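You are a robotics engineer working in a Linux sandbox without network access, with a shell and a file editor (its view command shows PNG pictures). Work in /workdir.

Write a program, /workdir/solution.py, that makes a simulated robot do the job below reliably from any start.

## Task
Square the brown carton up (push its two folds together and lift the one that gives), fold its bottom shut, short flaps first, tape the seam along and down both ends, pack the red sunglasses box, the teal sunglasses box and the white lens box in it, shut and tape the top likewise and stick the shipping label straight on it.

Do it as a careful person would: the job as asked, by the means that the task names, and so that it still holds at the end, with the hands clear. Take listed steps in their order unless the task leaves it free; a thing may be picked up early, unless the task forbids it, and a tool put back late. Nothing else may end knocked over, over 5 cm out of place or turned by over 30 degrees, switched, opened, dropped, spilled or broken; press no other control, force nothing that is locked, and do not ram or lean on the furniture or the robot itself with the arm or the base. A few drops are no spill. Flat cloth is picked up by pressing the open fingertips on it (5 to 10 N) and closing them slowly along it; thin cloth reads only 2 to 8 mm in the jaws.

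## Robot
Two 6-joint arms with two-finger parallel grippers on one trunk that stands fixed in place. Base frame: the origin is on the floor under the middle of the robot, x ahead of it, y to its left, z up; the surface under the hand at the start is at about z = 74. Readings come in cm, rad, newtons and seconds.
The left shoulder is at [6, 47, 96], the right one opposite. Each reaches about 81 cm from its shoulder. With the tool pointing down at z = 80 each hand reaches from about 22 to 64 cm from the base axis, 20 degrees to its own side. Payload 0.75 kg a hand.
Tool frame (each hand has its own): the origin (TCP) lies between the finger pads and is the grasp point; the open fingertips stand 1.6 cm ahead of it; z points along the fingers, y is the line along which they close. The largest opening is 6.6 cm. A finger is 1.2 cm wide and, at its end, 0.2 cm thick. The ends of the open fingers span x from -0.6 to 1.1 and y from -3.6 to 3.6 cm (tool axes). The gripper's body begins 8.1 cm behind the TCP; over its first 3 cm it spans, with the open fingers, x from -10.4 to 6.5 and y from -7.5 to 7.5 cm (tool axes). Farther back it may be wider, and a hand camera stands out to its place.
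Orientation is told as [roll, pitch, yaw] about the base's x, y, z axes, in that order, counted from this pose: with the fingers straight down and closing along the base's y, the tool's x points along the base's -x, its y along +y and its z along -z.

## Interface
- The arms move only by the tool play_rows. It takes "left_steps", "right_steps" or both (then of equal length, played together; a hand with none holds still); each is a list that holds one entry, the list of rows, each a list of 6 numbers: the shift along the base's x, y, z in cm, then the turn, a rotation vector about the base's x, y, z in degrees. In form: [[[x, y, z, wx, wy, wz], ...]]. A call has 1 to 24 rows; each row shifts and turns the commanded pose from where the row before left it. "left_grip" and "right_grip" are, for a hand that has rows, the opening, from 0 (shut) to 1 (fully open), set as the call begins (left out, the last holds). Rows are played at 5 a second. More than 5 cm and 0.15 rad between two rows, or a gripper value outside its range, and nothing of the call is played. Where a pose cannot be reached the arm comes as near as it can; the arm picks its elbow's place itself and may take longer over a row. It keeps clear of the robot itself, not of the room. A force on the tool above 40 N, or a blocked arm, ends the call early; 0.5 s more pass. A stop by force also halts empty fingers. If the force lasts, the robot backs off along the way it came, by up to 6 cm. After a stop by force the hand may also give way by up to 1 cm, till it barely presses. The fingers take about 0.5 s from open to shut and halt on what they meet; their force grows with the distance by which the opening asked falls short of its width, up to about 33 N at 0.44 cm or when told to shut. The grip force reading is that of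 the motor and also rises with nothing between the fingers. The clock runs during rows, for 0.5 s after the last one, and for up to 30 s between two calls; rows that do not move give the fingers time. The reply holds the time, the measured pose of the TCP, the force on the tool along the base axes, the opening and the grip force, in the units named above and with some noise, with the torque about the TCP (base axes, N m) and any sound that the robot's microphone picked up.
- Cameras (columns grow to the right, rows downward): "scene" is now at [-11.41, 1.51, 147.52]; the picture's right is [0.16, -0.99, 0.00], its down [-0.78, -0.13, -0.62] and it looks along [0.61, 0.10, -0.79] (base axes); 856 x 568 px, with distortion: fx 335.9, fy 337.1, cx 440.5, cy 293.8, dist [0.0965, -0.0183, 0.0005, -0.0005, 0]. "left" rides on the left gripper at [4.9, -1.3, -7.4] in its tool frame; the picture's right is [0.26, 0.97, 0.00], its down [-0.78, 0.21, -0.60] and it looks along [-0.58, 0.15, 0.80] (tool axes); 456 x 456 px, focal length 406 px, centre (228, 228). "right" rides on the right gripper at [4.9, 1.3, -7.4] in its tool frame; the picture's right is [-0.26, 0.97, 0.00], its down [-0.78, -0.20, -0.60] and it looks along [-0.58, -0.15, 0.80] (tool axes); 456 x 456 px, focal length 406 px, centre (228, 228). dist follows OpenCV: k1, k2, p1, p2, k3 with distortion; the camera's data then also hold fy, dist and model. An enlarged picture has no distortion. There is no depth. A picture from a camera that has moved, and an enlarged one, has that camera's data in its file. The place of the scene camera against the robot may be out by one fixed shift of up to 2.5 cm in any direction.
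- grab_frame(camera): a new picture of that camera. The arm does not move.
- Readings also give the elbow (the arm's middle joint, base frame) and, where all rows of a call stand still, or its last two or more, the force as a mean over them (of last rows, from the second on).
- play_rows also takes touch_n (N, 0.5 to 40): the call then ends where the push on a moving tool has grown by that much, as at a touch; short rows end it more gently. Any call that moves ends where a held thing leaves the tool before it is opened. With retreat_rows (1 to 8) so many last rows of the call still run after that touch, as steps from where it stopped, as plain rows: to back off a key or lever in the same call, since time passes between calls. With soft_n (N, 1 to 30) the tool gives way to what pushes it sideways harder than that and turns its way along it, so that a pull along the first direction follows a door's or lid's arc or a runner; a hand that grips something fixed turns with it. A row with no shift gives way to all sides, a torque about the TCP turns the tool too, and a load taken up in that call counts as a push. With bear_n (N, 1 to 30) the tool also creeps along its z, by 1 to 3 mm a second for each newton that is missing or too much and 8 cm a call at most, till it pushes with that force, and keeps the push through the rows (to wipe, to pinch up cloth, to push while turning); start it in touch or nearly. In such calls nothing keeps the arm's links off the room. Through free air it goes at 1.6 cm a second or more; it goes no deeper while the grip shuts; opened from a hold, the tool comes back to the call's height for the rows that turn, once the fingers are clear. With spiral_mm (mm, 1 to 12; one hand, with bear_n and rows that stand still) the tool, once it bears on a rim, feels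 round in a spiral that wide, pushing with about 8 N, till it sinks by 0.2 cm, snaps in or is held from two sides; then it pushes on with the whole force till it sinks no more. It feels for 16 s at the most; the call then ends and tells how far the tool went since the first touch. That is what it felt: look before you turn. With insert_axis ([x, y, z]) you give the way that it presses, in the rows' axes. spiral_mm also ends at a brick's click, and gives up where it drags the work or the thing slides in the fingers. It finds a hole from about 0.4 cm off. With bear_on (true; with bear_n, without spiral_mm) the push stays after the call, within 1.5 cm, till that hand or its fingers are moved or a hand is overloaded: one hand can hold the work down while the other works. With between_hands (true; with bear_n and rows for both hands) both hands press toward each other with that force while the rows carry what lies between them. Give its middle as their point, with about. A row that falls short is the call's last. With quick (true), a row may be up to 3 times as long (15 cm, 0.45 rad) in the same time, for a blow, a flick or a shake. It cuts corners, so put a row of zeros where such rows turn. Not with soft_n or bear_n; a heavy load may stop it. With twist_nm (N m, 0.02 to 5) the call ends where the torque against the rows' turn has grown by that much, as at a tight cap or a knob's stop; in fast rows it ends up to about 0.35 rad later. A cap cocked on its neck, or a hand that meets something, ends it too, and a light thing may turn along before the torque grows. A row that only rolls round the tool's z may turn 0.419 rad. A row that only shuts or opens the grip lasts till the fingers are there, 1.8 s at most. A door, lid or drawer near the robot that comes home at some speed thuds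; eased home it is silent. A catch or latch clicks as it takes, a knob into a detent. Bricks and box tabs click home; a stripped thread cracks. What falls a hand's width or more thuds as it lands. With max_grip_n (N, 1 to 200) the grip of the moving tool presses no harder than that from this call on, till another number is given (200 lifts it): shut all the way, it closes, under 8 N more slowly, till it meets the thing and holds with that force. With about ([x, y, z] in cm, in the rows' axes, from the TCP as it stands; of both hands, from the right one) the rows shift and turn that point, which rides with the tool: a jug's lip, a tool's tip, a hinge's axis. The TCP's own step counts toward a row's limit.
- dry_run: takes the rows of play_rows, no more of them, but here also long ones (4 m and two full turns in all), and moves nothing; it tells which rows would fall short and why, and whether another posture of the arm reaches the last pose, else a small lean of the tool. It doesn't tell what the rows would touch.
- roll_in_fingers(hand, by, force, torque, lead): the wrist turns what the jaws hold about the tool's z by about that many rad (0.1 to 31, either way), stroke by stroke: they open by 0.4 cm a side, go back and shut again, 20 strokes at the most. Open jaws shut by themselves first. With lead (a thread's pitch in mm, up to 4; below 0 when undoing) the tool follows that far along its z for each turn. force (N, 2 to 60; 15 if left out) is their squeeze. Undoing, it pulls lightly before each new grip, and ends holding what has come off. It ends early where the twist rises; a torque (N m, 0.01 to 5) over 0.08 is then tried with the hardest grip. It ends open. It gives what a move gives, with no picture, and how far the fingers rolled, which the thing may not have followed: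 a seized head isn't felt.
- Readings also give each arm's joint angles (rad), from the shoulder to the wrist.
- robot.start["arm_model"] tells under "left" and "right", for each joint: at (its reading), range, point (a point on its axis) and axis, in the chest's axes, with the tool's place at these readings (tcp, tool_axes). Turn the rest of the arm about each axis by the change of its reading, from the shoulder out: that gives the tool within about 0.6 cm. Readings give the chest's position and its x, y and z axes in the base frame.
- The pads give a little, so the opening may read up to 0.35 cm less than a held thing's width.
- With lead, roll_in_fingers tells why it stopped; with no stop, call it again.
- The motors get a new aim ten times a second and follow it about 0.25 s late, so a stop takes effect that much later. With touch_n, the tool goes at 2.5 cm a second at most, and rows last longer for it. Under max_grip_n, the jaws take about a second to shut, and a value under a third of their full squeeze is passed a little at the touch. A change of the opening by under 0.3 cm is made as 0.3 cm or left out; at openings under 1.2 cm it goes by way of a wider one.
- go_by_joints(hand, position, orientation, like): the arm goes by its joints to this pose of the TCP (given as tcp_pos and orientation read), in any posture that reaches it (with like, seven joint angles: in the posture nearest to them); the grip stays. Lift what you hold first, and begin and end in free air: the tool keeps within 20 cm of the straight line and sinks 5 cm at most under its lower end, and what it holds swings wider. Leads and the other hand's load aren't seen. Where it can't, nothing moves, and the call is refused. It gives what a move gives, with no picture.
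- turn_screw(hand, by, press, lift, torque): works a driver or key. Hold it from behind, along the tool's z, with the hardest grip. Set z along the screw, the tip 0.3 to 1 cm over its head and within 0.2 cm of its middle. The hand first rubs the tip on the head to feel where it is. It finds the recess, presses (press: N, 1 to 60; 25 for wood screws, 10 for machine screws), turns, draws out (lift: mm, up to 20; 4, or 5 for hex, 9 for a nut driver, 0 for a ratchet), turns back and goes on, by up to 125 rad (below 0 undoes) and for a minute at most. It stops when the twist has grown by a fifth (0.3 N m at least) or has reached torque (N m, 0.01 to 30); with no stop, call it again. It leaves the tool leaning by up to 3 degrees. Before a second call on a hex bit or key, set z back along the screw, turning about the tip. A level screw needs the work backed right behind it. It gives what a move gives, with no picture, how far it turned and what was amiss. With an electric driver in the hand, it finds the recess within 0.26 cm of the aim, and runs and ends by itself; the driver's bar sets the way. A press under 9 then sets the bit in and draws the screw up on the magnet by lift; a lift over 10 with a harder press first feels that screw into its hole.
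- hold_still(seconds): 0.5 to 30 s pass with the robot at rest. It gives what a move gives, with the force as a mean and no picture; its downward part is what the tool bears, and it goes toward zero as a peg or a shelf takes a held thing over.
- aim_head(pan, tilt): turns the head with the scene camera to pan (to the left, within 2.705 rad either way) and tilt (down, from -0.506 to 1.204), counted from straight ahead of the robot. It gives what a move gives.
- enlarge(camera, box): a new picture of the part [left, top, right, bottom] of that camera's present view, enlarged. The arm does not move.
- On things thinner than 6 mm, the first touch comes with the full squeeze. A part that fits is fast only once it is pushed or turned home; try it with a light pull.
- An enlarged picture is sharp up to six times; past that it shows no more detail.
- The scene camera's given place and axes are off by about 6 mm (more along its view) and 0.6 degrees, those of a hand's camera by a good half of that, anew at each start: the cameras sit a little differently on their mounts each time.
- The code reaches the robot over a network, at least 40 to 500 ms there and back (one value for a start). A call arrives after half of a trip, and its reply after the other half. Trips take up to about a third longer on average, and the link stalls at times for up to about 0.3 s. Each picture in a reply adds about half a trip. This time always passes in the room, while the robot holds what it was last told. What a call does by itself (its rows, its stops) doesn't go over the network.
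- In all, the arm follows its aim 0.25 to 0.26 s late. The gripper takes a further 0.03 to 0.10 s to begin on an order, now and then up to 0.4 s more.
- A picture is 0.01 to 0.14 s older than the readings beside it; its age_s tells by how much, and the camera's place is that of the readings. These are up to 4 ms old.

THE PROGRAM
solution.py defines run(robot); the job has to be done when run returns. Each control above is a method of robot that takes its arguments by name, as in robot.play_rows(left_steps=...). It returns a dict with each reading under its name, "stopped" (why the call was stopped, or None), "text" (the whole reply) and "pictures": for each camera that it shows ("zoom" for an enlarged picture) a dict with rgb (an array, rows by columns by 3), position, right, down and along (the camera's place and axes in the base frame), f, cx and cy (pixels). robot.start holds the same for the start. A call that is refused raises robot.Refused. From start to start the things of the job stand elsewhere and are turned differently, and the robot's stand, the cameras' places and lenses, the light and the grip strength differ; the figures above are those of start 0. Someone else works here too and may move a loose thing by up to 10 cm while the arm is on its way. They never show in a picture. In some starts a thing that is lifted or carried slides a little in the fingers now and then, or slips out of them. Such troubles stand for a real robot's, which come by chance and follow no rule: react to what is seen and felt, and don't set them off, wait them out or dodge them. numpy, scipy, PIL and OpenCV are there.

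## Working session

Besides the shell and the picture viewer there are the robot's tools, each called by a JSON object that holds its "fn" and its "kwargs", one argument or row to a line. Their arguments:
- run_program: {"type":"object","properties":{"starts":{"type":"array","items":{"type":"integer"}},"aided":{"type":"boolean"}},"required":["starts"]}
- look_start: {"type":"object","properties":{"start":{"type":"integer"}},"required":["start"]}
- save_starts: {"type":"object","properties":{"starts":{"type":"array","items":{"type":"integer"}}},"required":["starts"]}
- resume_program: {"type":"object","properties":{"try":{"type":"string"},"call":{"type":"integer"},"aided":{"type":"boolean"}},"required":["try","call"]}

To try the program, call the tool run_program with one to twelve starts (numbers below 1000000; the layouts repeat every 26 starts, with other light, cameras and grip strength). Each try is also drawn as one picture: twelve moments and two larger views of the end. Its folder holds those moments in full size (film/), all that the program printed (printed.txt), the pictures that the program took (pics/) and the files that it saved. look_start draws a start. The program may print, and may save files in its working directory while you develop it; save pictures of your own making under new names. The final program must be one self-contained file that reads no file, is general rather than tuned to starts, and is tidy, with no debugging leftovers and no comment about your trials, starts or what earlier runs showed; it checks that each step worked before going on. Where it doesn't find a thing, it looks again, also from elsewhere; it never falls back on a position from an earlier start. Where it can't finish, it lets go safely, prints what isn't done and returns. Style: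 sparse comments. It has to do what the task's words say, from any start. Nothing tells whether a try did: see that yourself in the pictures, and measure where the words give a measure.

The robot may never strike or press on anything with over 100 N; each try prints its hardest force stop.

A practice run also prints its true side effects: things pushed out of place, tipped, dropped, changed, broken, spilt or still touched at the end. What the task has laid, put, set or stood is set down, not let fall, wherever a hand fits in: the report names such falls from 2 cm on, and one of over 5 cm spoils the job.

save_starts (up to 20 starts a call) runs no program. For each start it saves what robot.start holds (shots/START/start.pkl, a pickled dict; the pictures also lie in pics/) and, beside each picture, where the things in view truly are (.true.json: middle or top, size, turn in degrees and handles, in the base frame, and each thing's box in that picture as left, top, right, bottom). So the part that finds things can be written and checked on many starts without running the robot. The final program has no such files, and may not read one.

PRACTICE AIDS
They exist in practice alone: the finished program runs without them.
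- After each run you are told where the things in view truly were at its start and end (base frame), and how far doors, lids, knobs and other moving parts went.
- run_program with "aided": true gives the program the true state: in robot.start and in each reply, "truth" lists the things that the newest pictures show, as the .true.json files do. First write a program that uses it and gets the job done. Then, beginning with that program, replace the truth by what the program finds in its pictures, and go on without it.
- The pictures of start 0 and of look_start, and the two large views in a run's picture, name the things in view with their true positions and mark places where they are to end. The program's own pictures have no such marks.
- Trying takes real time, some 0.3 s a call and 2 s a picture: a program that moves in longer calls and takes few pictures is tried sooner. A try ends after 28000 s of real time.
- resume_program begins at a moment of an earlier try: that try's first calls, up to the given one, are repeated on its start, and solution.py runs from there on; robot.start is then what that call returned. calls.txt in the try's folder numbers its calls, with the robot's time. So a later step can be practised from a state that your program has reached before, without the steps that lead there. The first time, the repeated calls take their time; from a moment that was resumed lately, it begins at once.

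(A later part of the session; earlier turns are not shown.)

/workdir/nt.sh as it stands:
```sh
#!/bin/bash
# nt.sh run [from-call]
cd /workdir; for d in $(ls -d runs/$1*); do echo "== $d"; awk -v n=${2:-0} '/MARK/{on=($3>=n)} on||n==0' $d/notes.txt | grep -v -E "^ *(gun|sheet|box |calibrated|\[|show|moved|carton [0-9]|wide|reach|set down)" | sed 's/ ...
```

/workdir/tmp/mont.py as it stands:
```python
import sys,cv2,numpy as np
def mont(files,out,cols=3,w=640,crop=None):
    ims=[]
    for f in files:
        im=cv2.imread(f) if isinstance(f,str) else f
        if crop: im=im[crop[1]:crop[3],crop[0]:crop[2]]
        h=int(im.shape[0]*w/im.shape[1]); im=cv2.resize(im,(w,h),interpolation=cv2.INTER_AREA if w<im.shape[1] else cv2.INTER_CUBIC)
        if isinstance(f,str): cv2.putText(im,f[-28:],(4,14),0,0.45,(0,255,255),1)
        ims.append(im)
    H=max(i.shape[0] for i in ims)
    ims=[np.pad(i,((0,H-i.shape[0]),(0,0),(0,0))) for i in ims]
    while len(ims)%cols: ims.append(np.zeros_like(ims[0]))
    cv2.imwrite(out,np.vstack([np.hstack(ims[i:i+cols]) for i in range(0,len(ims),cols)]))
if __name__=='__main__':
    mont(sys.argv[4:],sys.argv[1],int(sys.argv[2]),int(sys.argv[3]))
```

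View /workdir/tmp/m.png

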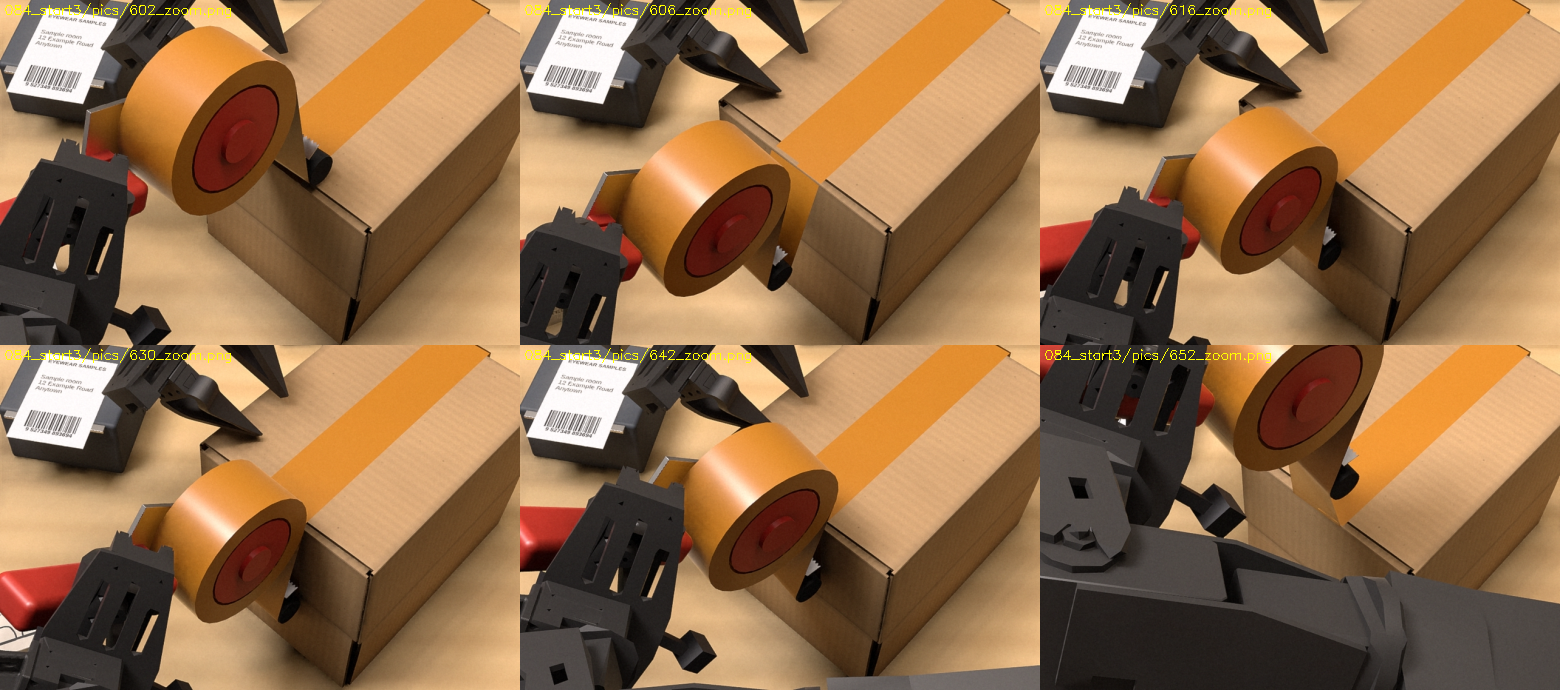

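```bash
cd /workdir && cat src/60_tape.py && sed -n '95,181p' src/20_things.py
```

```text
    # ------------------------------------------------------------ the tape

    def take_gun(self):
        rig = self.rig
        self.find_gun()
        gun, options = self.items["gun"], []
        for twist in range(-12, 13, 4):
            at = gun.at(*GUN_GRIP), turn(EZ, twist) @ gun.axes @ GUN_TAKEN
            options.append((abs(twist) / 25, [shifted(at, z * EZ) for z in (15, 9, 0)]))
        path = self.plan("right", options, self.around("gun"), 4.6)
        self.enter("right", path[1:], 4.6)
        down, hub = self.reach_down("right", path[2], 7), self.eye.hub(self.eye.zoom(gun.centre, 20))
        if down and (hub is None or norm(level(hub - gun.at(*GUN_PARTS[1][0]), 0)) < 1.2):
            rig.settle("right", path[2][0])
            rig.grip("right", 0, max_grip_n=200)
            note("gap gun", rig.gap("right"))
        if abs(rig.gap("right") - GUN_HANDLE[1]) > 0.7:
            rig.grip("right", 4.6)
            rig.nudge("right", 9 * EZ, speed=4)
            raise Trouble("the tape gun isn't where it was")
        self.gun_place = self.items.pop("gun"), rig.aim["right"]
        rig.nudge("right", 15 * EZ, speed=4)
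        rig.load["right"] = np.c_[(GUN_BALLS[:, :3] - GUN_GRIP) @ GUN_HELD, GUN_BALLS[:, 3]]

    def return_gun(self):
        rig, (gun, at) = self.rig, self.gun_place
        self.enter("right", [shifted(at, 15 * EZ), at])
        rig.move({"right": shifted(at, 6 * EZ)}, speed=4)
        rig.move({"right": at}, speed=2)
        self.eye.show("gun down", gun.centre, 16)
        rig.grip("right", 4.6)
        rig.load["right"], self.items["gun"] = np.zeros((0, 4)), gun
        rig.nudge("right", 10 * EZ, speed=4)

    def hold_seam(self, stroke):
        """Presses both long flaps shut with the left fingers, near the end that is taped last."""
        rig, (way, across, _) = self.rig, stroke.axes.T
        gun = np.vstack([rig.balls("right", stroke.pose(x, 0, 1, rise), 2.2) for x, rise in ((-13, 100), (-7, 92), (-2, 85))])
        options = []
        for lean, q, x in product((20, 30, 40, 50), (1, -1), (7, 8.5, 10)):
            R = tool(-cos(lean) * EZ - sin(lean) * way, q * across)
            options.append((lean / 60 + (x - 7) / 6, [tip(stroke.place(x, 0, z), R) for z in (9, 3, 0)]))
        hold = self.plan("left", options, self.around("carton"), OPEN, [gun])
        self.enter("left", hold, OPEN)
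        rig.move({"left": hold[1]}, speed=5)
        rig.move({"left": shifted(hold[2], 0.5 * EZ)}, speed=3, gaps={"left": 4.0})
        rig.move({"left": shifted(hold[2], -2.2 * EZ)}, speed=3, gaps={"left": 3.0})
        self.carton.flaps = dict.fromkeys(FLAPS, 90.0)

    def beside(self, stroke):
        """The left hand's way to hold the carton down beside the seam."""
        rig, (way, across, _) = self.rig, stroke.axes.T
        gun = np.vstack([rig.balls("right", pose) for pose in stroke.path()[3:]])
        options = []
        for lean, aside, q, x in product((20, 30, 40, 50), range(-30, 31, 15), (1, -1), (-3, 0, 3, 6)):
            R = tool(-cos(lean) * EZ + sin(lean) * across + sin(aside) * way, q * way)
            options.append((lean / 80 + abs(aside) / 60, [tip(stroke.place(x, -6.3, z), R) for z in (5, 0)]))
        return self.plan("left", options, self.around("carton"), 4.0, [gun])

    def lay_tape(self, stroke):
        """Rolls up one end, along the seam and down the other end. The roller's readings tell where the edges are."""
        rig, beside = self.rig, self.beside(stroke)
        self.hold_seam(stroke)
        self.enter("right", stroke.path())
        for _ in range(3):
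            stroke.step(0, 0.8 * np.clip(-6.5 - stroke.read()[2], -8, 8))
        wall = stroke.press(1)
        stroke.climb(-2.0, 1)
        at = stroke.climb(2.4)
        at = stroke.step(wall + 2.9 - at[0], 0.5, 86)
        at = stroke.step(wall + 2.9 - at[0], 2.0 - stroke.aim[2])
        for x, rise in ((wall + 2.9, 86), (wall + 2.9, 86), (wall + 2.1, 86), (-9, 86), (-6, 84), (-3, 82), (0, 75), (3, 66), (6, 55), (8.5, 44), (10, 35)):
            if at[2] < -2.2:
                raise Trouble("the roller has left the top")
            at = stroke.step(x - at[0], at[2] - stroke.aim[2] + np.interp(rise, [35, 86], [-1.2, 0.0]), rise)
            note("along", at, stroke.aim, self.rig.force("right"))
            if x == -3:
                rig.nudge("left", 4 * EZ + 2 * stroke.axes[:, 0], speed=5)
                self.enter("left", beside, 4.0)
                rig.move({"left": shifted(beside[1], -1.6 * EZ)}, speed=4)
                at = stroke.read()
        top = at[2]
        while at[2] > top - 0.55 and at[0] < stroke.END + 3:
            at = stroke.step(0.6, rise=33)
        note("edge", at, stroke.aim)
        stroke.step(1.5, -2.0)
        stroke.press(-1)
        stroke.climb(top - 7.3, -1)
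        stroke.climb(top - 3.0, -1)
        stroke.climb(top + 1.2)
        stroke.step(0, 6)
        self.eye.show("taped", stroke.origin, 20)
        rig.nudge("left", 6 * EZ, speed=6)
        self.rest("left")
        rig.move({"right": [stroke.pose(x, 0, 9, rise) for x, rise in ((8, 45), (0, 70), (-12, 90))]}, speed=10, turning=20)

    def tape_seen(self, stroke):
        """Where there is tape: along the seam, and down the ends."""
        way, across, _ = stroke.axes.T
        view, end = self.eye.zoom(stroke.origin, 20), Carton.LONG + Carton.BOARD
        found = self.eye.tape_on(view, [stroke.place(x, 0, 0) for x in range(-11, 12, 2)] + [stroke.place(end, 0, -z) for z in (1, 3)], across)
        if found.all():
            view = self.peek("right", stroke.place(-end, 0, -2), unit(EZ - way), 24)
            found = np.r_[found, self.eye.tape_on(view, [stroke.place(-end, 0, -z) for z in (1, 3)], across)]
        note("tape", found.astype(int))
        return found

    # ------------------------------------------------------------ moving the shut carton

    def clasp(self, steps, swings):
        """Takes the carton by its ends, between two finger pads, and carries it through the steps.

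        Each gives the point between the pads, the carton's turn about the upright and the part of the hands' roll."""
        K, rig, ends = self.carton, self.rig, self.ends("short")
        axis = np.cross(EZ, K.b * np.sign(K.b[0]))

        def options(side):
            _, u, _ = K.hinge(*ends[side])
            for first, swing, q in product(range(-60, 16, 15), swings, (1, -1)):
                R = tool(sin(50) * u - cos(50) * EZ, q * (cos(50) * u + sin(50) * EZ))
                path = []
                for p, yaw, part in steps:
                    S = turn(EZ, yaw) @ turn(axis, first + part * swing) @ R
                    path.append(tip(p - 12.36 * turn(EZ, yaw) @ u + OPEN / 2 * q * S[:, 1], S))
                ready = shifted(path[0], -2.5 * u)
                cost = (swings[0] - swing) / 50 + abs(first + 0.4 * swings[0]) / 100
                yield cost, [shifted(ready, 5 * EZ), ready] + path + [shifted(path[-1], -3 * turn(EZ, yaw) @ u)], u, (first, swing, q)

        plan = self.pair(options, self.around("carton"), OPEN)
        paths, inward = ({s: plan[s][i] for s in SIDES} for i in (0, 1))
        self.approach(paths, OPEN)
        rig.move({s: paths[s][1] for s in SIDES}, speed=6)
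        for s in SIDES:
            rig.settle(s, paths[s][1][0])
        spans = []
        while len(spans) < 3 or spans[-3] - spans[-1] > 0.5 or spans[-1] > 2.5:
            if len(spans) > 10:
                raise Trouble("the carton isn't between the hands")
            rig.move({s: shifted(rig.aim[s], (0.5 if spans else 1.5) * inward[s]) for s in SIDES}, speed=3)
            spans.append(sum((paths[s][2][0] - rig.pose(s)[0]) @ inward[s] for s in SIDES))
        lag = {s: rig.aim[s][0] - paths[s][2][0] for s in SIDES}
        for i, (_, yaw, _) in enumerate(steps[1:] + steps[-1:]):
            rig.move({s: shifted(paths[s][3 + i], turn(EZ, yaw) @ lag[s]) for s in SIDES}, speed=4, turning=15)
            self.eye.show("clasp %d" % i, K.middle, 24)
        rig.move({s: shifted(rig.aim[s], 7 * EZ) for s in SIDES})

    def tip_over(self):
        """Lifts the carton by a top corner of each end and rolls it onto its side."""
        K = self.carton
        away = K.b * np.sign(K.b[0])
        axis, edge = np.cross(EZ, away), level(PLACE - 9.6 * away, TABLE)
        start = K.top - 6.3 * away - 2.3 * EZ
        over = [edge + turn(axis, t - 90) @ (16.8 * away + 15.2 * EZ) for t in (32, 45, 60, 76, 90)]
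        steps = [(start, 0), (start + 4 * EZ, 0.25), (level((start + over[0]) / 2, over[0][2] + 1.5), 0.6), (over[0] + 1.5 * EZ, 1)] + [(p, 1) for p in over[1:]]
        self.clasp([(p, 0, part) for p, part in steps], (75, 60, 45, 30))
        self.carton = Carton.lying(edge + 13.6 * away, azimuth(away) - 90, 90, True)
        axes = np.column_stack([unit(half), d, np.cross(unit(half), d)])
        return block(H + d * self.FLAP / 2, axes, (2 * norm(half), self.FLAP, 0.7))

    def walls(self):
        found = []
        for flap in FLAPS:
            H, u, half = self.hinge(*flap)
            height = 2 * self.WALL + self.FLAP
            found.append(block(H - self.up * height / 2, np.column_stack([unit(half), self.up, u]), (2 * norm(half), height, 0.7)))
        return found

    def blocks(self, *without):
        return self.walls() + [self.flap(*flap, angle) for flap, angle in self.flaps.items() if flap not in without]


def station(height):
    """Where the carton stands to be shut and taped."""
    return Carton(level(PLACE, height), heading(SEAM))


GUN, GUN_HANDLE = (30.7, 12.5, 5.8), (12.2, 2.3, 3.2)
GUN_PARTS = [((-9.2, -1.7, 0), (12.4, 2.4, 3.4)), ((3.8, 1.0, 0), (10.6, 10.6, 5.8)), ((10, -3.6, 0), (10.8, 5.4, 5.8))]
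GUN_BALLS = np.array([(x, -1.7, 0, 1.8) for x in (-14, -10)] + [(3.8 + 2.6 * cos(t), 1 + 2.6 * sin(t), 0, 3.2) for t in range(0, 360, 60)]
                     + [(x, y, z, 1.6) for x, y in ((7, -4.5), (10.5, -3.5), (13.8, -4.6)) for z in (-1.5, 1.5)])
ROLLER, ROLLER_RADIUS = vec(14.2, -5.1, 0), 1.15

# The gun's head sinks in the fingers until its handle rests against the hand.
GUN_GRIP, GUN_TAKEN, GUN_HELD = vec(-4.2, -1.7, -0.5), leaning(0, 37, 180), leaning(0, 49, 180)


def gun_blocks(centre, axes):
    return [block(centre + axes @ at, axes, size) for at, size in GUN_PARTS]


class Stroke:
    """Leads the gun's roller along a seam: x runs along it from its middle, y across it and z up."""
    END = Carton.LONG + Carton.BOARD + ROLLER_RADIUS

    def __init__(self, rig, carton):
        way = carton.a * np.sign(carton.a @ heading(SEAM))
        self.rig, self.origin, self.axes = rig, carton.top, np.column_stack([way, np.cross(EZ, way), EZ])
        self.aim = vec(-self.END - 4, 0, 4, 100)

    def place(self, x, y, z):
        return self.origin + self.axes @ (x, y, z)

    def pose(self, x, y, z, rise):
        A = self.axes @ np.array([[-cos(rise), -sin(rise), 0], [0, 0, 1], [-sin(rise), cos(rise), 0]])
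        return self.place(x, y, z) + A @ (GUN_GRIP - ROLLER), A @ GUN_HELD

    def path(self):
        e = self.END
        return [self.pose(x, 0, z, rise) for x, z, rise in ((-e - 4, 4, 100), (-e, -6, 100), (-e, 1, 100), (-3, 1, 82), (3, 1, 66), (e, 1, 33), (e, -6, 33), (e, -6, 62))]

    def read(self):
        p, R = self.rig.pose("right")
        return (p + R @ GUN_HELD.T @ (ROLLER - GUN_GRIP) - self.origin) @ self.axes

    def step(self, dx=0.0, dz=0.0, rise=None):
        """Shifts the roller, steering it back onto the seam, and tells where it has got to."""
        self.aim += dx, np.clip(-0.5 * self.read()[1], -0.5, 0.5), dz, 0 if rise is None else rise - self.aim[3]
        self.rig.move({"right": self.pose(*self.aim)}, speed=3, turning=12)
        return self.read()

    def press(self, way):
        """Goes on until an end wall holds the roller back, and tells where."""
        at = self.step(way * max(0.8, abs(self.read()[0]) - self.END - 2))
        for _ in range(12):
            last, at = at, self.step(0.6 * way)
            if way * (self.aim[0] - at[0]) > 1.3 and way * (at[0] - last[0]) < 0.35 and abs(at[0]) < self.END + 2.5:
                note("wall", at, self.aim)
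                return at[0]
        raise Trouble("the roller finds no wall")

    def climb(self, z, lean=0):
        """Rolls up or down to this height without passing it by much, leaning on the wall if told which way it lies."""
        at, start = self.read(), self.aim[0]
        way = np.sign(z - at[2])
        for _ in range(16):
            if way * (z - at[2]) > 0.1:
                x = np.clip(at[0] + 1.5 * lean, start - 1.5, start + 1.5) if lean else start
                at = self.step(x - self.aim[0], way * np.clip(0.6 * abs(z - at[2]), 0.5, 1.5))
        note("climbed", at, self.aim)
        return at


LABEL, LABEL_HEIGHT, FEEDER = (11.4, 7.6, 0), TABLE + 7.5, (14.4, 12, 7.6)
```

```bash
cd /workdir && cat src/10_core.py
```

```text
"""Squares up a carton, shuts and tapes it, packs it and labels it. Lengths are in cm, angles in degrees."""
from itertools import product

import cv2
import numpy as np
from scipy import ndimage
from scipy.optimize import least_squares, minimize
from scipy.spatial.transform import Rotation

TABLE, TABLE_DEPTH = 74.0, 70.0
EX, EY, EZ = np.eye(3)
DOWN = np.diag([-1.0, 1.0, -1.0])
SIDES = ("left", "right")
OPEN = 6.6


class Trouble(Exception):
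    """A step did not work."""


class NoWay(Trouble):
    """An arm can't get there."""


class Slipped(Trouble):
    """What a hand held has left it."""


# ---------------------------------------------------------------- geometry

def vec(*v):
    return np.array(v, float)


def norm(v):
    return float(np.linalg.norm(v))


def unit(v):
    return np.asarray(v, float) / (norm(v) + 1e-12)


def sin(deg):
    return np.sin(np.radians(deg))


def cos(deg):
    return np.cos(np.radians(deg))


def spin(w):
    return cv2.Rodrigues(np.radians(np.asarray(w, float)))[0]


def turn(axis, deg):
    return spin(unit(axis) * deg)


def rotvec(R):
    return np.degrees(Rotation.from_matrix(R).as_rotvec())


def wrap(a, period=360.0):
    return (a + period / 2) % period - period / 2


def heading(deg):
    return vec(cos(deg), sin(deg), 0)


def azimuth(v):
    return float(np.degrees(np.arctan2(v[1], v[0])))


def level(p, z):
    return vec(p[0], p[1], z)


def tool(z, y):
    """Tool axes with the fingers along z, closing as nearly as possible along y."""
    z = unit(z)
    y = unit(y - z * np.dot(y, z))
    return np.column_stack([np.cross(y, z), y, z])


def leaning(yaw, lean, roll=0.0):
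    """Fingers down, leaning toward the heading yaw; without roll the hand camera is below."""
    return turn(EZ, yaw) @ turn(EY, -lean) @ DOWN @ turn(EZ, roll)


def tip(p, R):
    """The pose that puts the fingertips at p."""
    return p - 1.6 * R[:, 2], R


def shifted(pose, d):
    return pose[0] + d, pose[1]


def backed(pose, d):
    return shifted(pose, -d * pose[1][:, 2])


def between(path, cm=3.0, deg=6.0):
    yield path[0]
    for (p, R), (q, S) in zip(path, path[1:]):
        w = rotvec(S @ R.T)
        n = int(max(norm(q - p) / cm, norm(w) / deg)) + 1
        for t in np.arange(1, n + 1) / n:
            yield p + t * (q - p), spin(t * w) @ R


# ---------------------------------------------------------------- the arms

SHOULDER = {"left": vec(6, 47, 96), "right": vec(6, -47, 96)}
UPPER, FORE, HAND, CRANK = 30.594, 30.0, 20.0, 11.31
LIMITS = np.array([[-175, 175], [-104, 70], [16, 178], [-175, 175], [-105, 126], [-175, 175]], float)
SENSE = {"left": vec(-1, 1, 1, -1, 1, -1), "right": np.ones(6)}
FLANGE = np.array([[0, 0, -1.0], [0, 1, 0], [1, 0, 0]])


def elbow(side, q):
    return SHOULDER[side] + UPPER * (heading(q[0]) * sin(q[1] + CRANK) + EZ * cos(q[1] + CRANK))


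def forearm(q):
    return turn(EZ, q[0]) @ turn(EY, q[1] + q[2] - 90)


def reached(side, q):
    F = forearm(q)
    R = F @ turn(EX, q[3]) @ turn(EY, q[4]) @ turn(EX, q[5]) @ FLANGE.T
    return elbow(side, q) + FORE * F[:, 0] + HAND * R[:, 2], R


def postures(side, p, R):
    """The two elbow-up sets of joint angles of a pose, and the reach that is left."""
    w = p - HAND * R[:, 2] - SHOULDER[side]
    d = norm(w)
    bend = np.degrees(np.arccos(np.clip((d * d - UPPER ** 2 - FORE ** 2) / (2 * UPPER * FORE), -1, 1)))
    upper = np.degrees(np.arctan2(np.hypot(w[0], w[1]), w[2]) - np.arctan2(FORE * sin(bend), UPPER + FORE * cos(bend)))
    arm = [azimuth(w), upper - CRANK, bend + CRANK]
    M = forearm(arm).T @ R @ FLANGE
    a, b, c = np.degrees([np.arctan2(M[1, 0], -M[2, 0]), np.arccos(np.clip(M[0, 0], -1, 1)), np.arctan2(M[0, 1], M[0, 2])])
    return [vec(*arm, a, b, c), vec(*arm, wrap(a + 180), -b, wrap(c + 180))], UPPER + FORE - d


def within(side, p, R):
    """The pose itself, or the nearest that the arm reaches."""
    w = p - HAND * R[:, 2] - SHOULDER[side]
    return p - unit(w) * max(0.0, norm(w) - UPPER - FORE + 0.5), R


def margin(side, path, q):
    """The least room that the joints keep along a path begun in the posture q, and the last posture."""
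    least = 90.0
    for p, R in between(path):
        both, spare = postures(side, p, R)
        both = [q + wrap(c - q) for c in both]
        step = [np.abs(c - q)[3:].sum() for c in both]
        q = both[int(np.argmin(step))]
        least = min(least, (q - LIMITS[:, 0]).min(), (LIMITS[:, 1] - q).min(), 10 * (spare - 0.4), 110 - min(step), abs(q[4]))
    return least, q


def roomiest(side, path):
    """The most room that a path can be followed with, and the posture to begin it in."""
    return max(((margin(side, path, q)[0], q) for q in postures(side, *path[0])[0]), key=lambda m: m[0])


def arm_balls(side, p, R, gap=0.0, tips=False):
    """Hand and forearm as balls (x, y, z, radius); the last two centimetres of the fingers only with tips."""
    finger = [(0.3, 0.7)] * tips + [(3.2, 0.9), (5.3, 1.4), (7.6, 1.8)]
    hand = [(-0.1 * d, k * (gap / 2 + 0.8 * r), 1.6 - d, r) for k in (-1, 1) for d, r in finger]
    hand += [(x, y, -9.8, 1.8) for x in (-0.7, 0.7) for y in (-5.7, -2.9, 0, 2.9, 5.7)]
    hand += [(x, y, -10.2, 2.0) for x in (-8.4, -5.4) for y in (-0.6, 0.6)]
    hand += [(4.9, -1.3 if side == "left" else 1.3, -8.0, 1.7), (0, 0, -13.5, 3.4), (0, 0, -17, 3.4), (0, 0, -20.5, 3.6)]
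    balls = np.array(hand)
    balls[:, :3] = p + balls[:, :3] @ R.T
    fore = np.linspace(p - HAND * R[:, 2], elbow(side, postures(side, p, R)[0][0]), 6)[1:]
    return np.vstack([balls, np.c_[fore, np.full(5, 3.4)]])


def block(centre, axes, size):
    return np.asarray(centre, float), np.asarray(axes, float), np.asarray(size, float) / 2


STAND = [block((-13, 0, 41.7), np.eye(3), (60, 200, 83.4))] + [block(p - 6 * EZ, np.eye(3), (13, 13, 16)) for p in SHOULDER.values()]


def distance(points, box):
    centre, axes, half = box
    d = np.abs((points - centre) @ axes) - half
    return np.linalg.norm(np.maximum(d, 0), axis=-1) + np.minimum(d.max(-1), 0)


def clearance(balls, blocks, other=None):
    least = (balls[:, 2] - balls[:, 3]).min() - TABLE + 0.8
    for box in blocks:
        least = min(least, (distance(balls[:, :3], box) - balls[:, 3]).min())
    if other is not None:
        apart = np.linalg.norm(balls[:, None, :3] - other[:, :3], axis=2) - balls[:, None, 3] - other[:, 3]
        least = min(least, apart.min() - 2.0)
    return least


def merit(side, path, blocks, gap=0.0, others=None, floor=-9.0):
    """How well a path suits an arm, up to 2: the lesser of its clearance and a tenth of its joints' room."""
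    least = min(2.0, *(postures(side, p, R)[1] - 0.4 for p, R in path))
    for i, (p, R) in enumerate(path):
        if least < floor:
            return least
        other = None if others is None else others[min(i, len(others) - 1)]
        least = min(least, clearance(arm_balls(side, p, R, gap), blocks, other))
    return least if least < floor else min(least, roomiest(side, path)[0] / 10)


def choose(side, options, blocks, gap=0.0, others=None):
    """Of the options (cost, path, anything), the one whose merit exceeds its cost most; its merit comes first."""
    best, score = None, -np.inf
    for option in sorted(options, key=lambda o: o[0]):
        if 2.0 - option[0] <= score:
            break
        m = merit(side, option[1], blocks, gap, others, score + option[0])
        if m - option[0] > score:
            best, score = (m, *option[1:]), m - option[0]
    return best


class Rig:
    """Moves the arms. Readings and orders are in the motors' terms; all else is corrected for the joints' offsets."""

    def __init__(self, robot):
        self.robot, self.state = robot, robot.start
        self.order, self.lost = {s: self.reading(s) for s in SIDES}, set()
        self.offsets = dict.fromkeys(SIDES, np.zeros(6))
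        self.load = dict.fromkeys(SIDES, np.zeros((0, 4)))

    def reading(self, side):
        R = Rotation.from_euler("xyz", self.state[side + "_orientation"]).as_matrix() @ DOWN
        return vec(*self.state[side + "_tcp_pos"]), R

    def angles(self, side, pose):
        return postures(side, *pose)[0][int(self.joints(side)[4] < 0)]

    def corrected(self, side, pose, way=1):
        return reached(side, self.angles(side, pose) + way * self.offsets[side])

    def pose(self, side):
        return self.corrected(side, self.reading(side))

    @property
    def aim(self):
        return {s: self.corrected(s, self.order[s]) for s in SIDES}

    def tip(self, side):
        p, R = self.pose(side)
        return p + 1.6 * R[:, 2]

    def force(self, side):
        return vec(*self.state[side + "_wrist_force"])

    def gap(self, side):
        return self.state[side + "_finger_gap"]

    def joints(self, side):
        q = np.degrees(np.delete(self.state[side + "_joint angles"], 2))
        return q * SENSE[side] + self.offsets[side]

    def balls(self, side, pose=None, gap=None, tips=False):
        """An arm and what it holds, as it stands or at a pose."""
        p, R = pose or self.pose(side)
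        load = np.c_[p + self.load[side][:, :3] @ R.T, self.load[side][:, 3]]
        return np.vstack([arm_balls(side, p, R, self.gap(side) if gap is None else gap, tips), load])

    def move(self, paths, speed=12.0, turning=35.0, gaps=None, **options):
        """Follows a pose or a list of poses with each hand named. With touch_n it tells whether it was stopped."""
        paths = {s: p if isinstance(p, list) else [p] for s, p in paths.items()}
        rows, at = {s: [] for s in paths}, dict(self.order)
        for k in range(max(map(len, paths.values()))):
            legs = {}
            for s, path in paths.items():
                p, R = self.corrected(s, within(s, *path[min(k, len(path) - 1)]), -1)
                legs[s], at[s] = np.r_[p - at[s][0], rotvec(R @ at[s][1].T)], (p, R)
            seconds = max(max(norm(d[:3]) / speed, norm(d[3:]) / turning) for d in legs.values())
            n = max(1, int(np.ceil(5 * seconds - 1e-6)))
            for s, d in legs.items():
                rows[s] += [(d / n).tolist()] * n
        for i in range(0, max(map(len, rows.values())), 24):
            call = {s + "_steps": [r[i:i + 24]] for s, r in rows.items()}
            call.update({s + "_grip": float(np.clip(g / OPEN, 0, 1)) for s, g in (gaps or {}).items()})
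            self.state = self.robot.play_rows(**call, **options)
            stop, short = self.state["stopped"] or "", "out of reach" in self.state["text"]
            if "as much as was asked" in stop and not short:
                for s in paths:
                    (p, R), (q, S) = self.order[s], at[s]
                    t = (self.reading(s)[0] - p) @ (q - p) / (norm(q - p) ** 2 + 1e-9)
                    self.order[s] = p + t * (q - p), spin(t * rotvec(S @ R.T)) @ R
                self.lost.update(paths)
                return True
            if stop or short:
                self.order.update({s: self.reading(s) for s in paths})
                self.lost.update(paths)
                raise (Slipped if "left the tool" in stop else Trouble)(stop) if stop else NoWay("a pose is out of reach")
        self.order = at
        if "bear_n" in options:
            self.order.update({s: self.reading(s) for s in paths})
            self.lost.update(paths)
        return False

    def nudge(self, side, d, **options):
        return self.move({side: shifted(self.aim[side], d)}, **options)

    def grip(self, side, gap, **options):
        self.move({side: self.aim[side]}, gaps={side: gap}, **options)

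    def wait(self, seconds):
        self.state = self.robot.hold_still(seconds=seconds)

    def settle(self, side, p):
        """Takes up the lag that the joints' friction leaves."""
        lag = p - self.pose(side)[0]
        if norm(lag) > 0.15:
            self.nudge(side, lag * min(1.0, 1.5 / norm(lag)), speed=4)

    def touch(self, side, d, newtons=7):
        """Feels along d. Friction can pass for a touch, so a firmer push has to stop at the same place. Gives the fingertips' place."""
        end, way, last = self.tip(side) + d, unit(d), None
        for _ in range(12):
            left = (end - self.tip(side)) @ way
            if left < 0.1:
                return None
            if self.nudge(side, (left + 0.6 + (last is not None)) * way, speed=2, touch_n=newtons + 5 * (last is not None)):
                if last is not None and (self.tip(side) - last) @ way < 0.2:
                    break
                last = self.tip(side)
        return self.tip(side)

    def hop(self, side, q, halvings=3):
        p, R = reached(side, q - self.offsets[side])
        like = np.radians(np.insert((q - self.offsets[side]) * SENSE[side], 2, 0))
        try:
            self.state = self.robot.go_by_joints(hand=side, position=p.tolist(), like=like.tolist(),
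                                                 orientation=Rotation.from_matrix(R @ DOWN).as_euler("xyz").tolist())
        except self.robot.Refused as refusal:
            if not halvings:
                raise Trouble(str(refusal))
            self.hop(side, (self.joints(side) + q) / 2, halvings - 1)
            return self.hop(side, q, halvings - 1)
        if self.state["stopped"]:
            self.order[side] = self.reading(side)
            raise (Slipped if "left the tool" in self.state["stopped"] else Trouble)(self.state["stopped"])
        self.order[side] = p, R
        self.lost.discard(side)

    def travel(self, side, path, blocks, gap=None):
        """Goes through free air to the first pose of a path, in a posture that can follow the whole of it."""
        for _ in range(2):
            try:
                return self.route(side, path, blocks, gap)
            except NoWay:
                q = self.joints(side)
                q[1:3] += max(0, 40 - q[2]) * vec(-0.6, 1)
                self.hop(side, np.clip(q, LIMITS[:, 0] + 8, LIMITS[:, 1] - 8))
        self.route(side, path, blocks, gap)

    def route(self, side, path, blocks, gap):
        other = self.balls(SIDES[side == "left"])

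        def free(q):
            return clearance(self.balls(side, reached(side, q), gap, True), blocks, other)

        for _ in range(3):
            pose = self.pose(side)
            ways = [2.5 * way for way in (0 * EZ, EZ, -pose[1][:, 2])]
            rooms = [clearance(self.balls(side, shifted(pose, 2 * way), None, True), blocks, other) for way in ways]
            if rooms[0] > 1.2 or max(rooms) < rooms[0] + 0.5:
                break
            self.nudge(side, ways[int(np.argmax(rooms))], speed=8)
        now = self.joints(side)
        room, goal = roomiest(side, path)
        for q in postures(side, *path[0])[0]:
            if q[4] * now[4] > 0 and margin(side, path, q)[0] >= min(room, 20):
                goal = q
        gap = self.gap(side) if gap is None else gap
        if gap < self.gap(side) - 0.3 or gap > self.gap(side) + 0.3 and free(now) > 1:
            self.grip(side, gap)

        def steps(a, b):
            return np.linspace(a, b, int(np.abs((b - a) * [1.6, 1.6, 1.4, 1, 1, 0.8]).max() / 7) + 2)[1:]

        def raised(q, yaw, reach):
            return np.r_[yaw, postures(side, SHOULDER[side] + vec(reach, 0, 12), DOWN)[0][0][1:3], q[3:]]

        def lifted(q, height):
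            p, R = reached(side, q)
            both, spare = postures(side, p + height * EZ, R)
            return min((q + wrap(c - q) for c in both), key=lambda c: np.abs(c - q).sum())

        routes = [[goal]] if goal[4] * now[4] > 0 else []
        for height in (4, 8) if routes else ():
            route = [lifted(now, height), lifted(goal, height), goal]
            routes += [route] * all((LIMITS[:, 0] + 3 < q).all() and (q < LIMITS[:, 1] - 3).all() for q in route)
        for reach in (42, 34, 26):
            up, down = raised(now, now[0], reach), raised(goal, goal[0], reach)
            if goal[4] * now[4] > 0:
                routes += [[down, goal], [up, goal], [up, down, goal]]
            routes += [[up, raised(now, now[0] / 3, reach), raised(goal, now[0] / 3, reach), down, goal]]
        needed = min(3.0, free(now) - 0.3, free(goal) - 0.3)
        dice, fixed, score, best = np.random.default_rng(0), len(routes), min(needed, 0), None
        for i in range(fixed + 200):
            if i >= fixed:
                via = np.linspace(now, goal, 5)[1:4:2] + dice.normal(size=(2, 6)) * (14, 12, 12, 25, 12, 25)
                routes.append([*np.clip(via, LIMITS[:, 0] + 8, LIMITS[:, 1] - 8), goal])
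            least = needed
            for q in np.vstack([steps(a, b) for a, b in zip([now] + routes[i], routes[i])]):
                least = min(least, free(q))
                if least < score:
                    break
            else:
                score, best = least, routes[i]
            if best and (score >= needed or i >= fixed - 1 and score > 1):
                break
        if not best:
            raise NoWay("no free way for the %s arm" % side)
        route, poses = best, []
        pace = dict(speed=10, turning=20) if len(self.load[side]) else dict(speed=24, turning=42)
        for a, b in zip([now] + route, route):
            if a[4] * b[4] > 0 and min(abs(a[4]), abs(b[4])) > 12:
                poses += [reached(side, q) for q in steps(a, b)]
                continue
            if poses:
                self.move({side: poses}, **pace)
            poses = []
            self.hop(side, b)
        self.move({side: poses + [path[0]]}, **pace)
        if gap > self.gap(side) + 0.3:
            self.grip(side, gap)
        if side in self.lost and free(goal) > 1.5:
            self.hop(side, goal)
```

```bash
cd /workdir && ./lg.sh 78 135 084_start3 | cut -c1-200; ./nt.sh 084_start3 | head -50 | cut -c1-200; cat lg.sh; cat pic.py; cat dev/log.py; cat dev/x.py
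```

```text
78 R d[-0.4 0.4 0] tip[19.3 9.6 104.8] F[2 -8 2] g2.4 
79 enlar {camera: scene} 
80 R d[-0.4 0.4 0] tip[18.8 10 104.8] F[1 -7 2] g2.4 
81 enlar {camera: scene} 
82 R d[-0.4 0.4 0] tip[17.6 10.7 104.5] F[-2 -3 0] g2.4 
83 enlar {camera: scene} 
84 R d[-1.1 1.1 -2] tip[16.9 11.7 101.6] F[2 -7 -7] g2.3 
85 enlar {camera: scene} 
86 R d[1.1 -0.8 -0] tip[17.8 11.2 99.1] F[-0 10 -4] g2.3 
87 enlar {camera: scene} 
88 R d[0.6 -0.2 -0] tip[18.3 10.9 99.1] F[-2 8 -5] g2.3 
89 enlar {camera: scene} 
90 R d[0.5 -0.3 -0] tip[18.8 10.7 99.1] F[-1 8 -4] g2.3 
91 enlar {camera: scene} 
92 R d[0.5 -0.4 -0] tip[19.3 10.3 99.2] F[-0 8 -5] g2.3 
93 enlar {camera: scene} 
94 R d[0.5 -0.4 -0] tip[19.7 9.9 99.2] F[-2 8 -5] g2.3 
95 enlar {camera: scene} 
96 R d[0.5 -0.4 -0] tip[19.7 9.6 99.3] F[-3 9 -3] g2.3 
97 enlar {camera: scene} 
98 R d[0.5 -0.4 -0] tip[19.8 9.4 99.5] F[-4 8 -3] g2.3 
99 enlar {camera: scene} 
100 R d[0.5 -0.4 -0] tip[20 9.1 99.5] F[-5 10 -3] g2.4 
101 enlar {camera: scene} 
102 R d[-0 0 -0.9] tip[20.1 9.1 99.1] F[-5 7 -3] g2.4 
103 enlar {camera: scene} 
104 R d[0 -0 -0.6] tip[20.2 9.1 98.8] F[-5 9 -2] g2.4 
105 enlar {camera: scene} 
106 R d[0 -0 -0.5] tip[20.2 9 98.4] F[-5 8 -1] g2.4 
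107 enlar {camera: scene} 
108 R d[-0 -0 -0.5] tip[20.2 9 98.2] F[-4 9 -2] g2.4 
109 enlar {camera: scene} 
110 R d[-0 0 1.5] tip[20.5 8.9 98.7] F[-1 3 -6] g2.4 
111 enlar {camera: scene} 
112 R d[0.2 -0.3 1.5] tip[20.6 8.9 99.2] F[-2 4 -7] g2.4 
113 enlar {camera: scene} 
114 R d[0.1 -0.1 1.5] tip[20.7 8.8 100.6] F[-3 4 -8] g2.4 
115 enlar {camera: scene} 
116 R d[0.1 -0.1 1.1] tip[20.8 8.9 101.8] F[-3 2 -8] g2.4 
117 enlar {camera: scene} 
118 R d[0 -0 0.5] tip[20.8 8.9 102.3] F[-3 5 -6] g2.4 
119 enlar {camera: scene} 
120 R d[-0 -0 0.5] tip[20.8 8.8 102.9] F[-3 1 -8] g2.4 
121 enlar {camera: scene} 
122 R d[-0 -0 1.5] tip[20.9 8.9 104.5] F[-2 3 -7] g2.4 
123 enlar {camera: scene} 
124 R d[-0 -0 1.3] tip[20.9 8.8 105.8] F[-2 1 -7] g2.4 
125 enlar {camera: scene} 
126 R d[-0 -0 0.5] tip[20.9 8.8 106.5] F[-3 2 -7] g2.4 
127 enlar {camera: scene} 
128 R d[-0 -0 0.5] tip[20.9 8.8 107.2] F[-2 2 -8] g2.4 
129 enlar {camera: scene} 
130 R d[0.1 -0.6 5.8] tip[21.5 7.7 115.3] F[0 -6 -7] g2.4 
131 enlar {camera: scene} 
132 L d[-0.1 0.1 5.9] tip[37.9 -0.5 95.6] F[-0 1 -1] g4.0 
133 L d[0.6 1.5 1.9] tip[38.4 0.6 96.9] F[-0 -0 -1] g4.0 
134 L d[-12.7 49.7 6.9] tip[26.3 51.3 105.9] F[2 0 1] g4.0 
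135 R d[29.5 -26.8 3.1] tip[50.7 -18.9 118.1] F[-3 -1 -7] g2.2 
== runs/084_start3
@462 LOOK 465 z88 [38.1 -10.2 -42.7 89.1 83.9 88.1 52.5 54] | truth [32.5, -16.6, 87.6] -42.0 {fb53, rb88, rw89}
 tape [0 0 0 0 0 0 0 0 0 0 0 0 0 0]
 plan right 1.28 
 gap gun 2.18
 plan left 2.0 
 plan left 2.0 
 wall [-12.27 0 -7.68] [-10.72 -1.07 -4.54 100]
 climbed [-12.28 -0.08 -1.89] [-10.79 -1.18 1.43 100]
 climbed [-11.55 -0.24 2.36] [-10.79 -0.87 4.9 100]
 along [-9.19 -0.62 2.11] [-9.86 -0.06 2.14 86] [4.4 2.8 9.9]
 along [-9.35 -0.33 2.07] [-10.05 0.25 2.11 86] [4 2.9 9.6]
 along [-9.78 -0.12 1.92] [-10.87 0.41 2.07 86] [2.5 2.6 9.2]
 along [-9.75 -0.02 1.94] [-10.08 0.47 1.92 86] [5.1 2.6 10.9]
 along [-6.53 -0.05 2.12] [-6.34 0.48 1.9 84] [2.5 0.8 10.4]
 along [-3.44 0.07 2.17] [-2.81 0.51 2.03 82] [2.4 1.6 10.7]
 along [-0.48 0.36 2.15] [0.3 0.43 1.9 75] [0.5 -3.1 5.2]
 along [2.63 0.37 2.02] [3.78 0.24 1.68 66] [0.1 -3.7 4.7]
 along [6.24 0.23 1.3] [7.15 0.06 1.29 55] [-0.3 -3.8 1.6]
 along [8.4 -0.08 0.63] [9.41 -0.05 0.32 44] [0.6 -5.3 2.9]
 S 69 [10.17 -0.01 -0.18] [11.01 -0.01 -0.57 35] [-5.4 3.04 2.5] 2.42 [24.5, 2.0, 104.6] [32.0, -17.0, 87.6]
 along [10.17 -0.01 -0.18] [11.01 -0.01 -0.57 35] [1.9 -5.9 2.5]
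 S 71 [10.83 -0.03 -0.39] [11.61 -0.01 -0.57 33] [-4.9 3.24 2.9] 2.42 [23.7, 2.7, 104.2] [32.0, -17.0, 87.6]
 S 73 [11.4 -0.08 -0.39] [12.21 0.01 -0.57 33] [-4.04 3.34 2.2] 2.42 [23.3, 3.1, 104.2] [32.0, -17.0, 87.6]
 S 75 [12.06 -0.01 -0.39] [12.81 0.05 -0.57 33] [-4.76 3.23 2.2] 2.42 [22.8, 3.5, 104.2] [32.0, -17.0, 87.6]
 S 77 [12.59 0.08 -0.39] [13.41 0.05 -0.57 33] [-5.11 3.17 2.2] 2.42 [22.3, 3.8, 104.2] [32.0, -17.0, 87.6]
 S 79 [13.19 0.04 -0.37] [14.01 0.01 -0.57 33] [-6.61 4.65 1.8] 2.42 [21.9, 4.2, 104.2] [32.0, -17.0, 87.6]
 S 81 [13.83 0.04 -0.39] [14.61 -0.01 -0.57 33] [-5.98 4.41 1.6] 2.42 [21.5, 4.7, 104.2] [32.0, -17.0, 87.6]
 S 83 [15.34 0.17 -0.9] [15.21 -0.03 -0.57 33] [-0.56 3.7 0.5] 2.39 [20.2, 5.4, 103.7] [32.0, -17.1, 87.6]
 edge [15.34 0.17 -0.9] [15.21 -0.03 -0.57 33]
 S 85 [16.86 0.25 -4.11] [16.71 -0.12 -2.57 33] [-6 3.99 -6.6] 2.31 [19.2, 6.2, 99.4] [32.0, -17.1, 87.6]
 S 87 [15.42 0.42 -6.07] [15.36 -0.24 -2.57 33] [7.02 -6.86 -4.2] 2.31 [20.0, 5.6, 97.1] [32.0, -17.1, 87.6]
 S 89 [14.9 0.23 -6.05] [14.76 -0.45 -2.57 33] [6.81 -4.87 -5.4] 2.31 [20.6, 5.3, 97.2] [32.0, -17.1, 87.6]
 S 91 [14.33 0.04 -6.06] [14.16 -0.57 -2.57 33] [6.44 -5.49 -4.5] 2.31 [21.1, 5.1, 97.2] [32.0, -17.1, 87.6]
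 S 93 [13.72 0.03 -5.98] [13.56 -0.59 -2.57 33] [5.46 -5.17 -4.6] 2.31 [21.6, 4.7, 97.2] [32.0, -17.1, 87.6]
 S 95 [13.19 0.04 -6.05] [12.96 -0.6 -2.57 33] [6.76 -4.51 -4.9] 2.31 [22.0, 4.3, 97.3] [32.0, -17.1, 87.6]
 S 97 [13.15 0.09 -6.06] [12.36 -0.62 -2.57 33] [8.66 -4.66 -3.3] 2.31 [22.0, 4.1, 97.3] [32.1, -17.1, 87.6]
 S 99 [12.98 0.07 -5.92] [11.76 -0.67 -2.57 33] [9 -3.26 -3.2] 2.34 [22.2, 3.9, 97.5] [32.1, -17.1, 87.6]
 S 101 [12.69 0.04 -6.02] [11.16 -0.7 -2.57 33] [10.1 -4.15 -2.9] 2.37 [22.4, 3.7, 97.4] [32.2, -17.1, 87.6]
 wall [12.69 0.04 -6.02] [11.16 -0.7 -2.57 33]
 S 103 [12.66 -0.02 -6.49] [11.19 -0.72 -3.44 33] [7.86 -1.72 -3.4] 2.37 [22.5, 3.6, 97.0] [32.2, -17.1, 87.6]
 S 105 [12.62 -0.05 -6.85] [11.16 -0.71 -4.04 33] [9.86 -3.01 -2.3] 2.37 [22.6, 3.6, 96.6] [32.2, -17.1, 87.6]
 S 107 [12.62 -0.03 -7.3] [11.12 -0.69 -4.54 33] [9.52 -2.64 -1.2] 2.37 [22.6, 3.5, 96.2] [32.2, -17.2, 87.6]
 S 109 [12.66 0.03 -7.59] [11.12 -0.67 -5.04 33] [9.11 -3.97 -1.8] 2.37 [22.6, 3.5, 95.9] [32.2, -17.2, 87.6]
 climbed [12.66 0.03 -7.59] [11.12 -0.67 -5.04 33]
 S 111 [12.32 -0.05 -6.98] [11.16 -0.68 -3.54 33] [2.78 -1.24 -6] 2.42 [22.6, 3.3, 96.3] [32.2, -17.2, 87.6]
 S 113 [12.2 -0.01 -6.41] [10.82 -0.66 -2.04 33] [3.91 -1.29 -6.8] 2.42 [22.5, 3.3, 96.8] [32.3, -17.2, 87.6]
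 S 115 [12.11 0.06 -4.98] [10.7 -0.65 -0.54 33] [4.36 -0.74 -7.9] 2.44 [22.5, 3.2, 98.1] [32.3, -17.2, 87.6]
 S 117 [12.09 -0.05 -3.85] [10.61 -0.68 0.54 33] [3.98 0.41 -7.5] 2.44 [22.6, 3.2, 99.3] [32.3, -17.2, 87.6]
 S 119 [12.07 -0.06 -3.36] [10.59 -0.66 1.04 33] [5.79 -2 -6.5] 2.44 [22.6, 3.2, 99.9] [32.3, -17.2, 87.6]
#!/bin/bash
# lg.sh from to [run]   (call numbers)
cd /workdir; d=${3:+$(ls -d runs/$3*|tail -1)}; d=${d:-$(ls -d runs/*|tail -1)}
awk -v a=$1 -v b=$2 '/^[0-9]/{n=$1} n>=a&&n<=b' $d/log.txt | sed 's/  */ /g; s/\[ /[/g; s/\. / /g; s/\.\]/]/g; s/ \]/]/g; s/play_ //; s/STOP stopped in row \([0-9]*\) ([a-z]* hand): the force on the tool changed.*/TOUCH/; s/; the commanded pose.*//' | tr -d "'" | cut -c1-${W:-150}
"""pic.py run call... -> tmp/m.png of the pictures of these calls"""
import sys,glob,os,re
run=sorted(glob.glob('/workdir/runs/%s*'%sys.argv[1]))[-1]
files=sorted(glob.glob(run+'/pics/*.png'),key=lambda f:(int(os.path.basename(f).split('_')[0]),f))
calls=[int(l.split()[0]) for l in open(run+'/log.txt') if re.match(r'\d+ (enlar)',l)]
z=[f for f in files if 'zoom' in f]
m=dict(zip(calls[::-1],z[::-1]))
want=[min((c for c in m if c>=int(a)),default=max(m)) for a in sys.argv[4:]]
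print(len(calls),len(z),want)
os.system('python3 /workdir/tmp/mont.py /workdir/tmp/m.png %s %s %s'%(sys.argv[2],sys.argv[3],' '.join(m[c] for c in want)))


np.set_printoptions(suppress=True, precision=2, linewidth=200, legacy="1.25")
TRUTH, NOTES = {}, open("notes.txt", "w")


def note(*a):
    print("  ", *a, file=NOTES, flush=True)


class Logged:
    """Writes every call to log.txt."""
    def __init__(self, robot):
        self.r, self.start, self.Refused, self.n, self.f, self.rig = robot, robot.start, robot.Refused, 0, open("log.txt", "w"), None

    def __getattr__(self, name):
        def call(**kw):
            s = getattr(self.r, name)(**kw)
            self.n += 1
            if "truth" in s:
                TRUTH.update({t["name"].replace("brown carton ", ""): dict(t, n=self.n) for t in s["truth"]})
            line = "%d %s %s" % (self.n, name[:5], {k: (round(v, 2) if isinstance(v, float) else v) for k, v in kw.items() if "steps" not in k and k not in ("position", "orientation", "like", "box")} or "")
            for side in SIDES:
                if side + "_steps" in kw or kw.get("hand") == side or name == "hold_still":
                    R = Rotation.from_euler("xyz", s[side + "_orientation"]).as_matrix() @ DOWN
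                    d = np.sum(kw.get(side + "_steps", [[[0] * 6]])[0], 0)
                    line += " %s d%s tip%s F%s g%.1f" % (side[0].upper(), np.round(d[:3], 1), np.round(vec(*s[side + "_tcp_pos"]) + 1.6 * R[:, 2], 1), np.round(s[side + "_wrist_force"]), s[side + "_finger_gap"])
            self.f.write(line + (" STOP " + str(s["stopped"]) if s.get("stopped") else "") + " " + str(s.get("sound", "") or "") + "\n")
            if "out of reach" in s.get("text", ""):
                self.f.write("   TEXT " + " ".join(l for l in s["text"].splitlines() if "reach" in l)[:600] + str([np.degrees(s[k + "_joint angles"]).round() for k in SIDES]) + "\n")
            self.f.flush()
            return s
        return call


def mark(j, tag):
    """A point to resume from."""
    import pickle
    if not isinstance(j.rig.robot, Logged):
        return
    def flat(o):
        return ("obj", type(o).__name__, {k: v for k, v in o.__dict__.items() if k != "rgb"}) if isinstance(o, (Item, Carton, View)) else {k: flat(v) for k, v in o.items()} if isinstance(o, dict) else type(o)(map(flat, o)) if type(o) in (tuple, list) else o
    n = j.rig.robot.n + globals().get("BASE", 0)
    keep = {"job": flat({k: v for k, v in j.__dict__.items() if k not in ("rig", "eye")}), "order": j.rig.order, "offsets": j.rig.offsets, "lost": j.rig.lost, "load": j.rig.load, "n": n,
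            "eye": flat({k: v for k, v in j.eye.__dict__.items() if k in ("correction", "near", "edge", "sightings", "touches")})}
    if keep["eye"].get("frame"): keep["eye"]["frame"] = dict(keep["eye"]["frame"], rgb=np.zeros((568, 856, 3), np.uint8)[:0])
    pickle.dump(keep, open("mark_%d.pkl" % n, "wb"))
    note("MARK", tag, n)
    j.rig.robot.f.write("MARK %s\n" % tag)


def resumed(robot):
    import pickle, base64
    global BASE
    def back(o):
        if isinstance(o, tuple) and len(o) == 3 and isinstance(o[0], str) and o[0] == "obj":
            x = object.__new__(globals()[o[1]]); x.__dict__.update(o[2]); return x
        return {k: back(v) for k, v in o.items()} if isinstance(o, dict) else type(o)(map(back, o)) if type(o) in (tuple, list) else o
    keep = pickle.loads(base64.b64decode(STATE))
    j = Job(Logged(robot))
    j.__dict__.update(back(keep["job"])); j.eye.__dict__.update(back(keep["eye"]))
    j.eye.scene()
    j.rig.order, j.rig.offsets, j.rig.lost, BASE = keep["order"], keep["offsets"], keep["lost"], keep["n"]
    j.rig.load = keep.get("load", j.rig.load)
    return j




def show(self, tag, p=None, r=24):
    t = {k.replace(" flap", "").replace("bottom", "B").replace("top", "T"): round(v["now"]) for k, v in TRUTH.items() if "now" in v and v["n"] >= self.rig.robot.n - 3}
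    if any(w in tag for w in SHOW):
        self.zoom(vec(42, -10, 85) if p is None else p, r)
        note("show", tag, self.rig.robot.n)


Eye.show, SHOW, TROUBLES, LAST = show, (), 2, 99
_persist_look = Job.look


def look(self):
    K = _persist_look(self)
    t = TRUTH.get("brown carton", {})
    a = {k.split()[0][0] + k.split()[1][0]: round(v["now"]) for k, v in TRUTH.items() if "now" in v and v["n"] >= self.rig.robot.n - 2}
    note("LOOK", self.rig.robot.n + globals().get("BASE", 0), "lies" if K.lies else "z%.0f" % K.middle[2], Eye.row(K).round(1), "| truth", t.get("centre"), t.get("yaw"), str(a).replace("'", "").replace(": ", ""))
    return K


Job.look = look


def run(robot):
    import time
    j = resumed(robot) if "STATE" in globals() else Job(Logged(robot))
    try:
        for i, (what, step, rounds) in enumerate(j.steps()):
            if getattr(j, "stage", 0) <= i <= LAST:
                j.stage = i
                j.persist(step, rounds)
        j.rest()
        print("DONE")
    except Trouble as trouble:
        print("FAILED", what, trouble)
    print("cpu", round(time.process_time()))
_step=Stroke.step
def step(self,*a,**k):
    at=_step(self,*a,**k)
    if at[0]>9.5:
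        E=JOB[0].eye; E.zoom(self.place(13,0,-1),13); t=TRUTH.get("red tape gun",{})
        note("S",self.rig.robot.n,at,self.aim,self.rig.force("right")@self.axes,self.rig.gap("right"),t.get("centre"),TRUTH["brown carton"]["centre"])
    return at
Stroke.step=step
JOB=[]
_lay=Job.lay_tape
def lay(self,s):
    JOB.append(self); _lay(self,s); raise SystemExit
Job.lay_tape=lay
```

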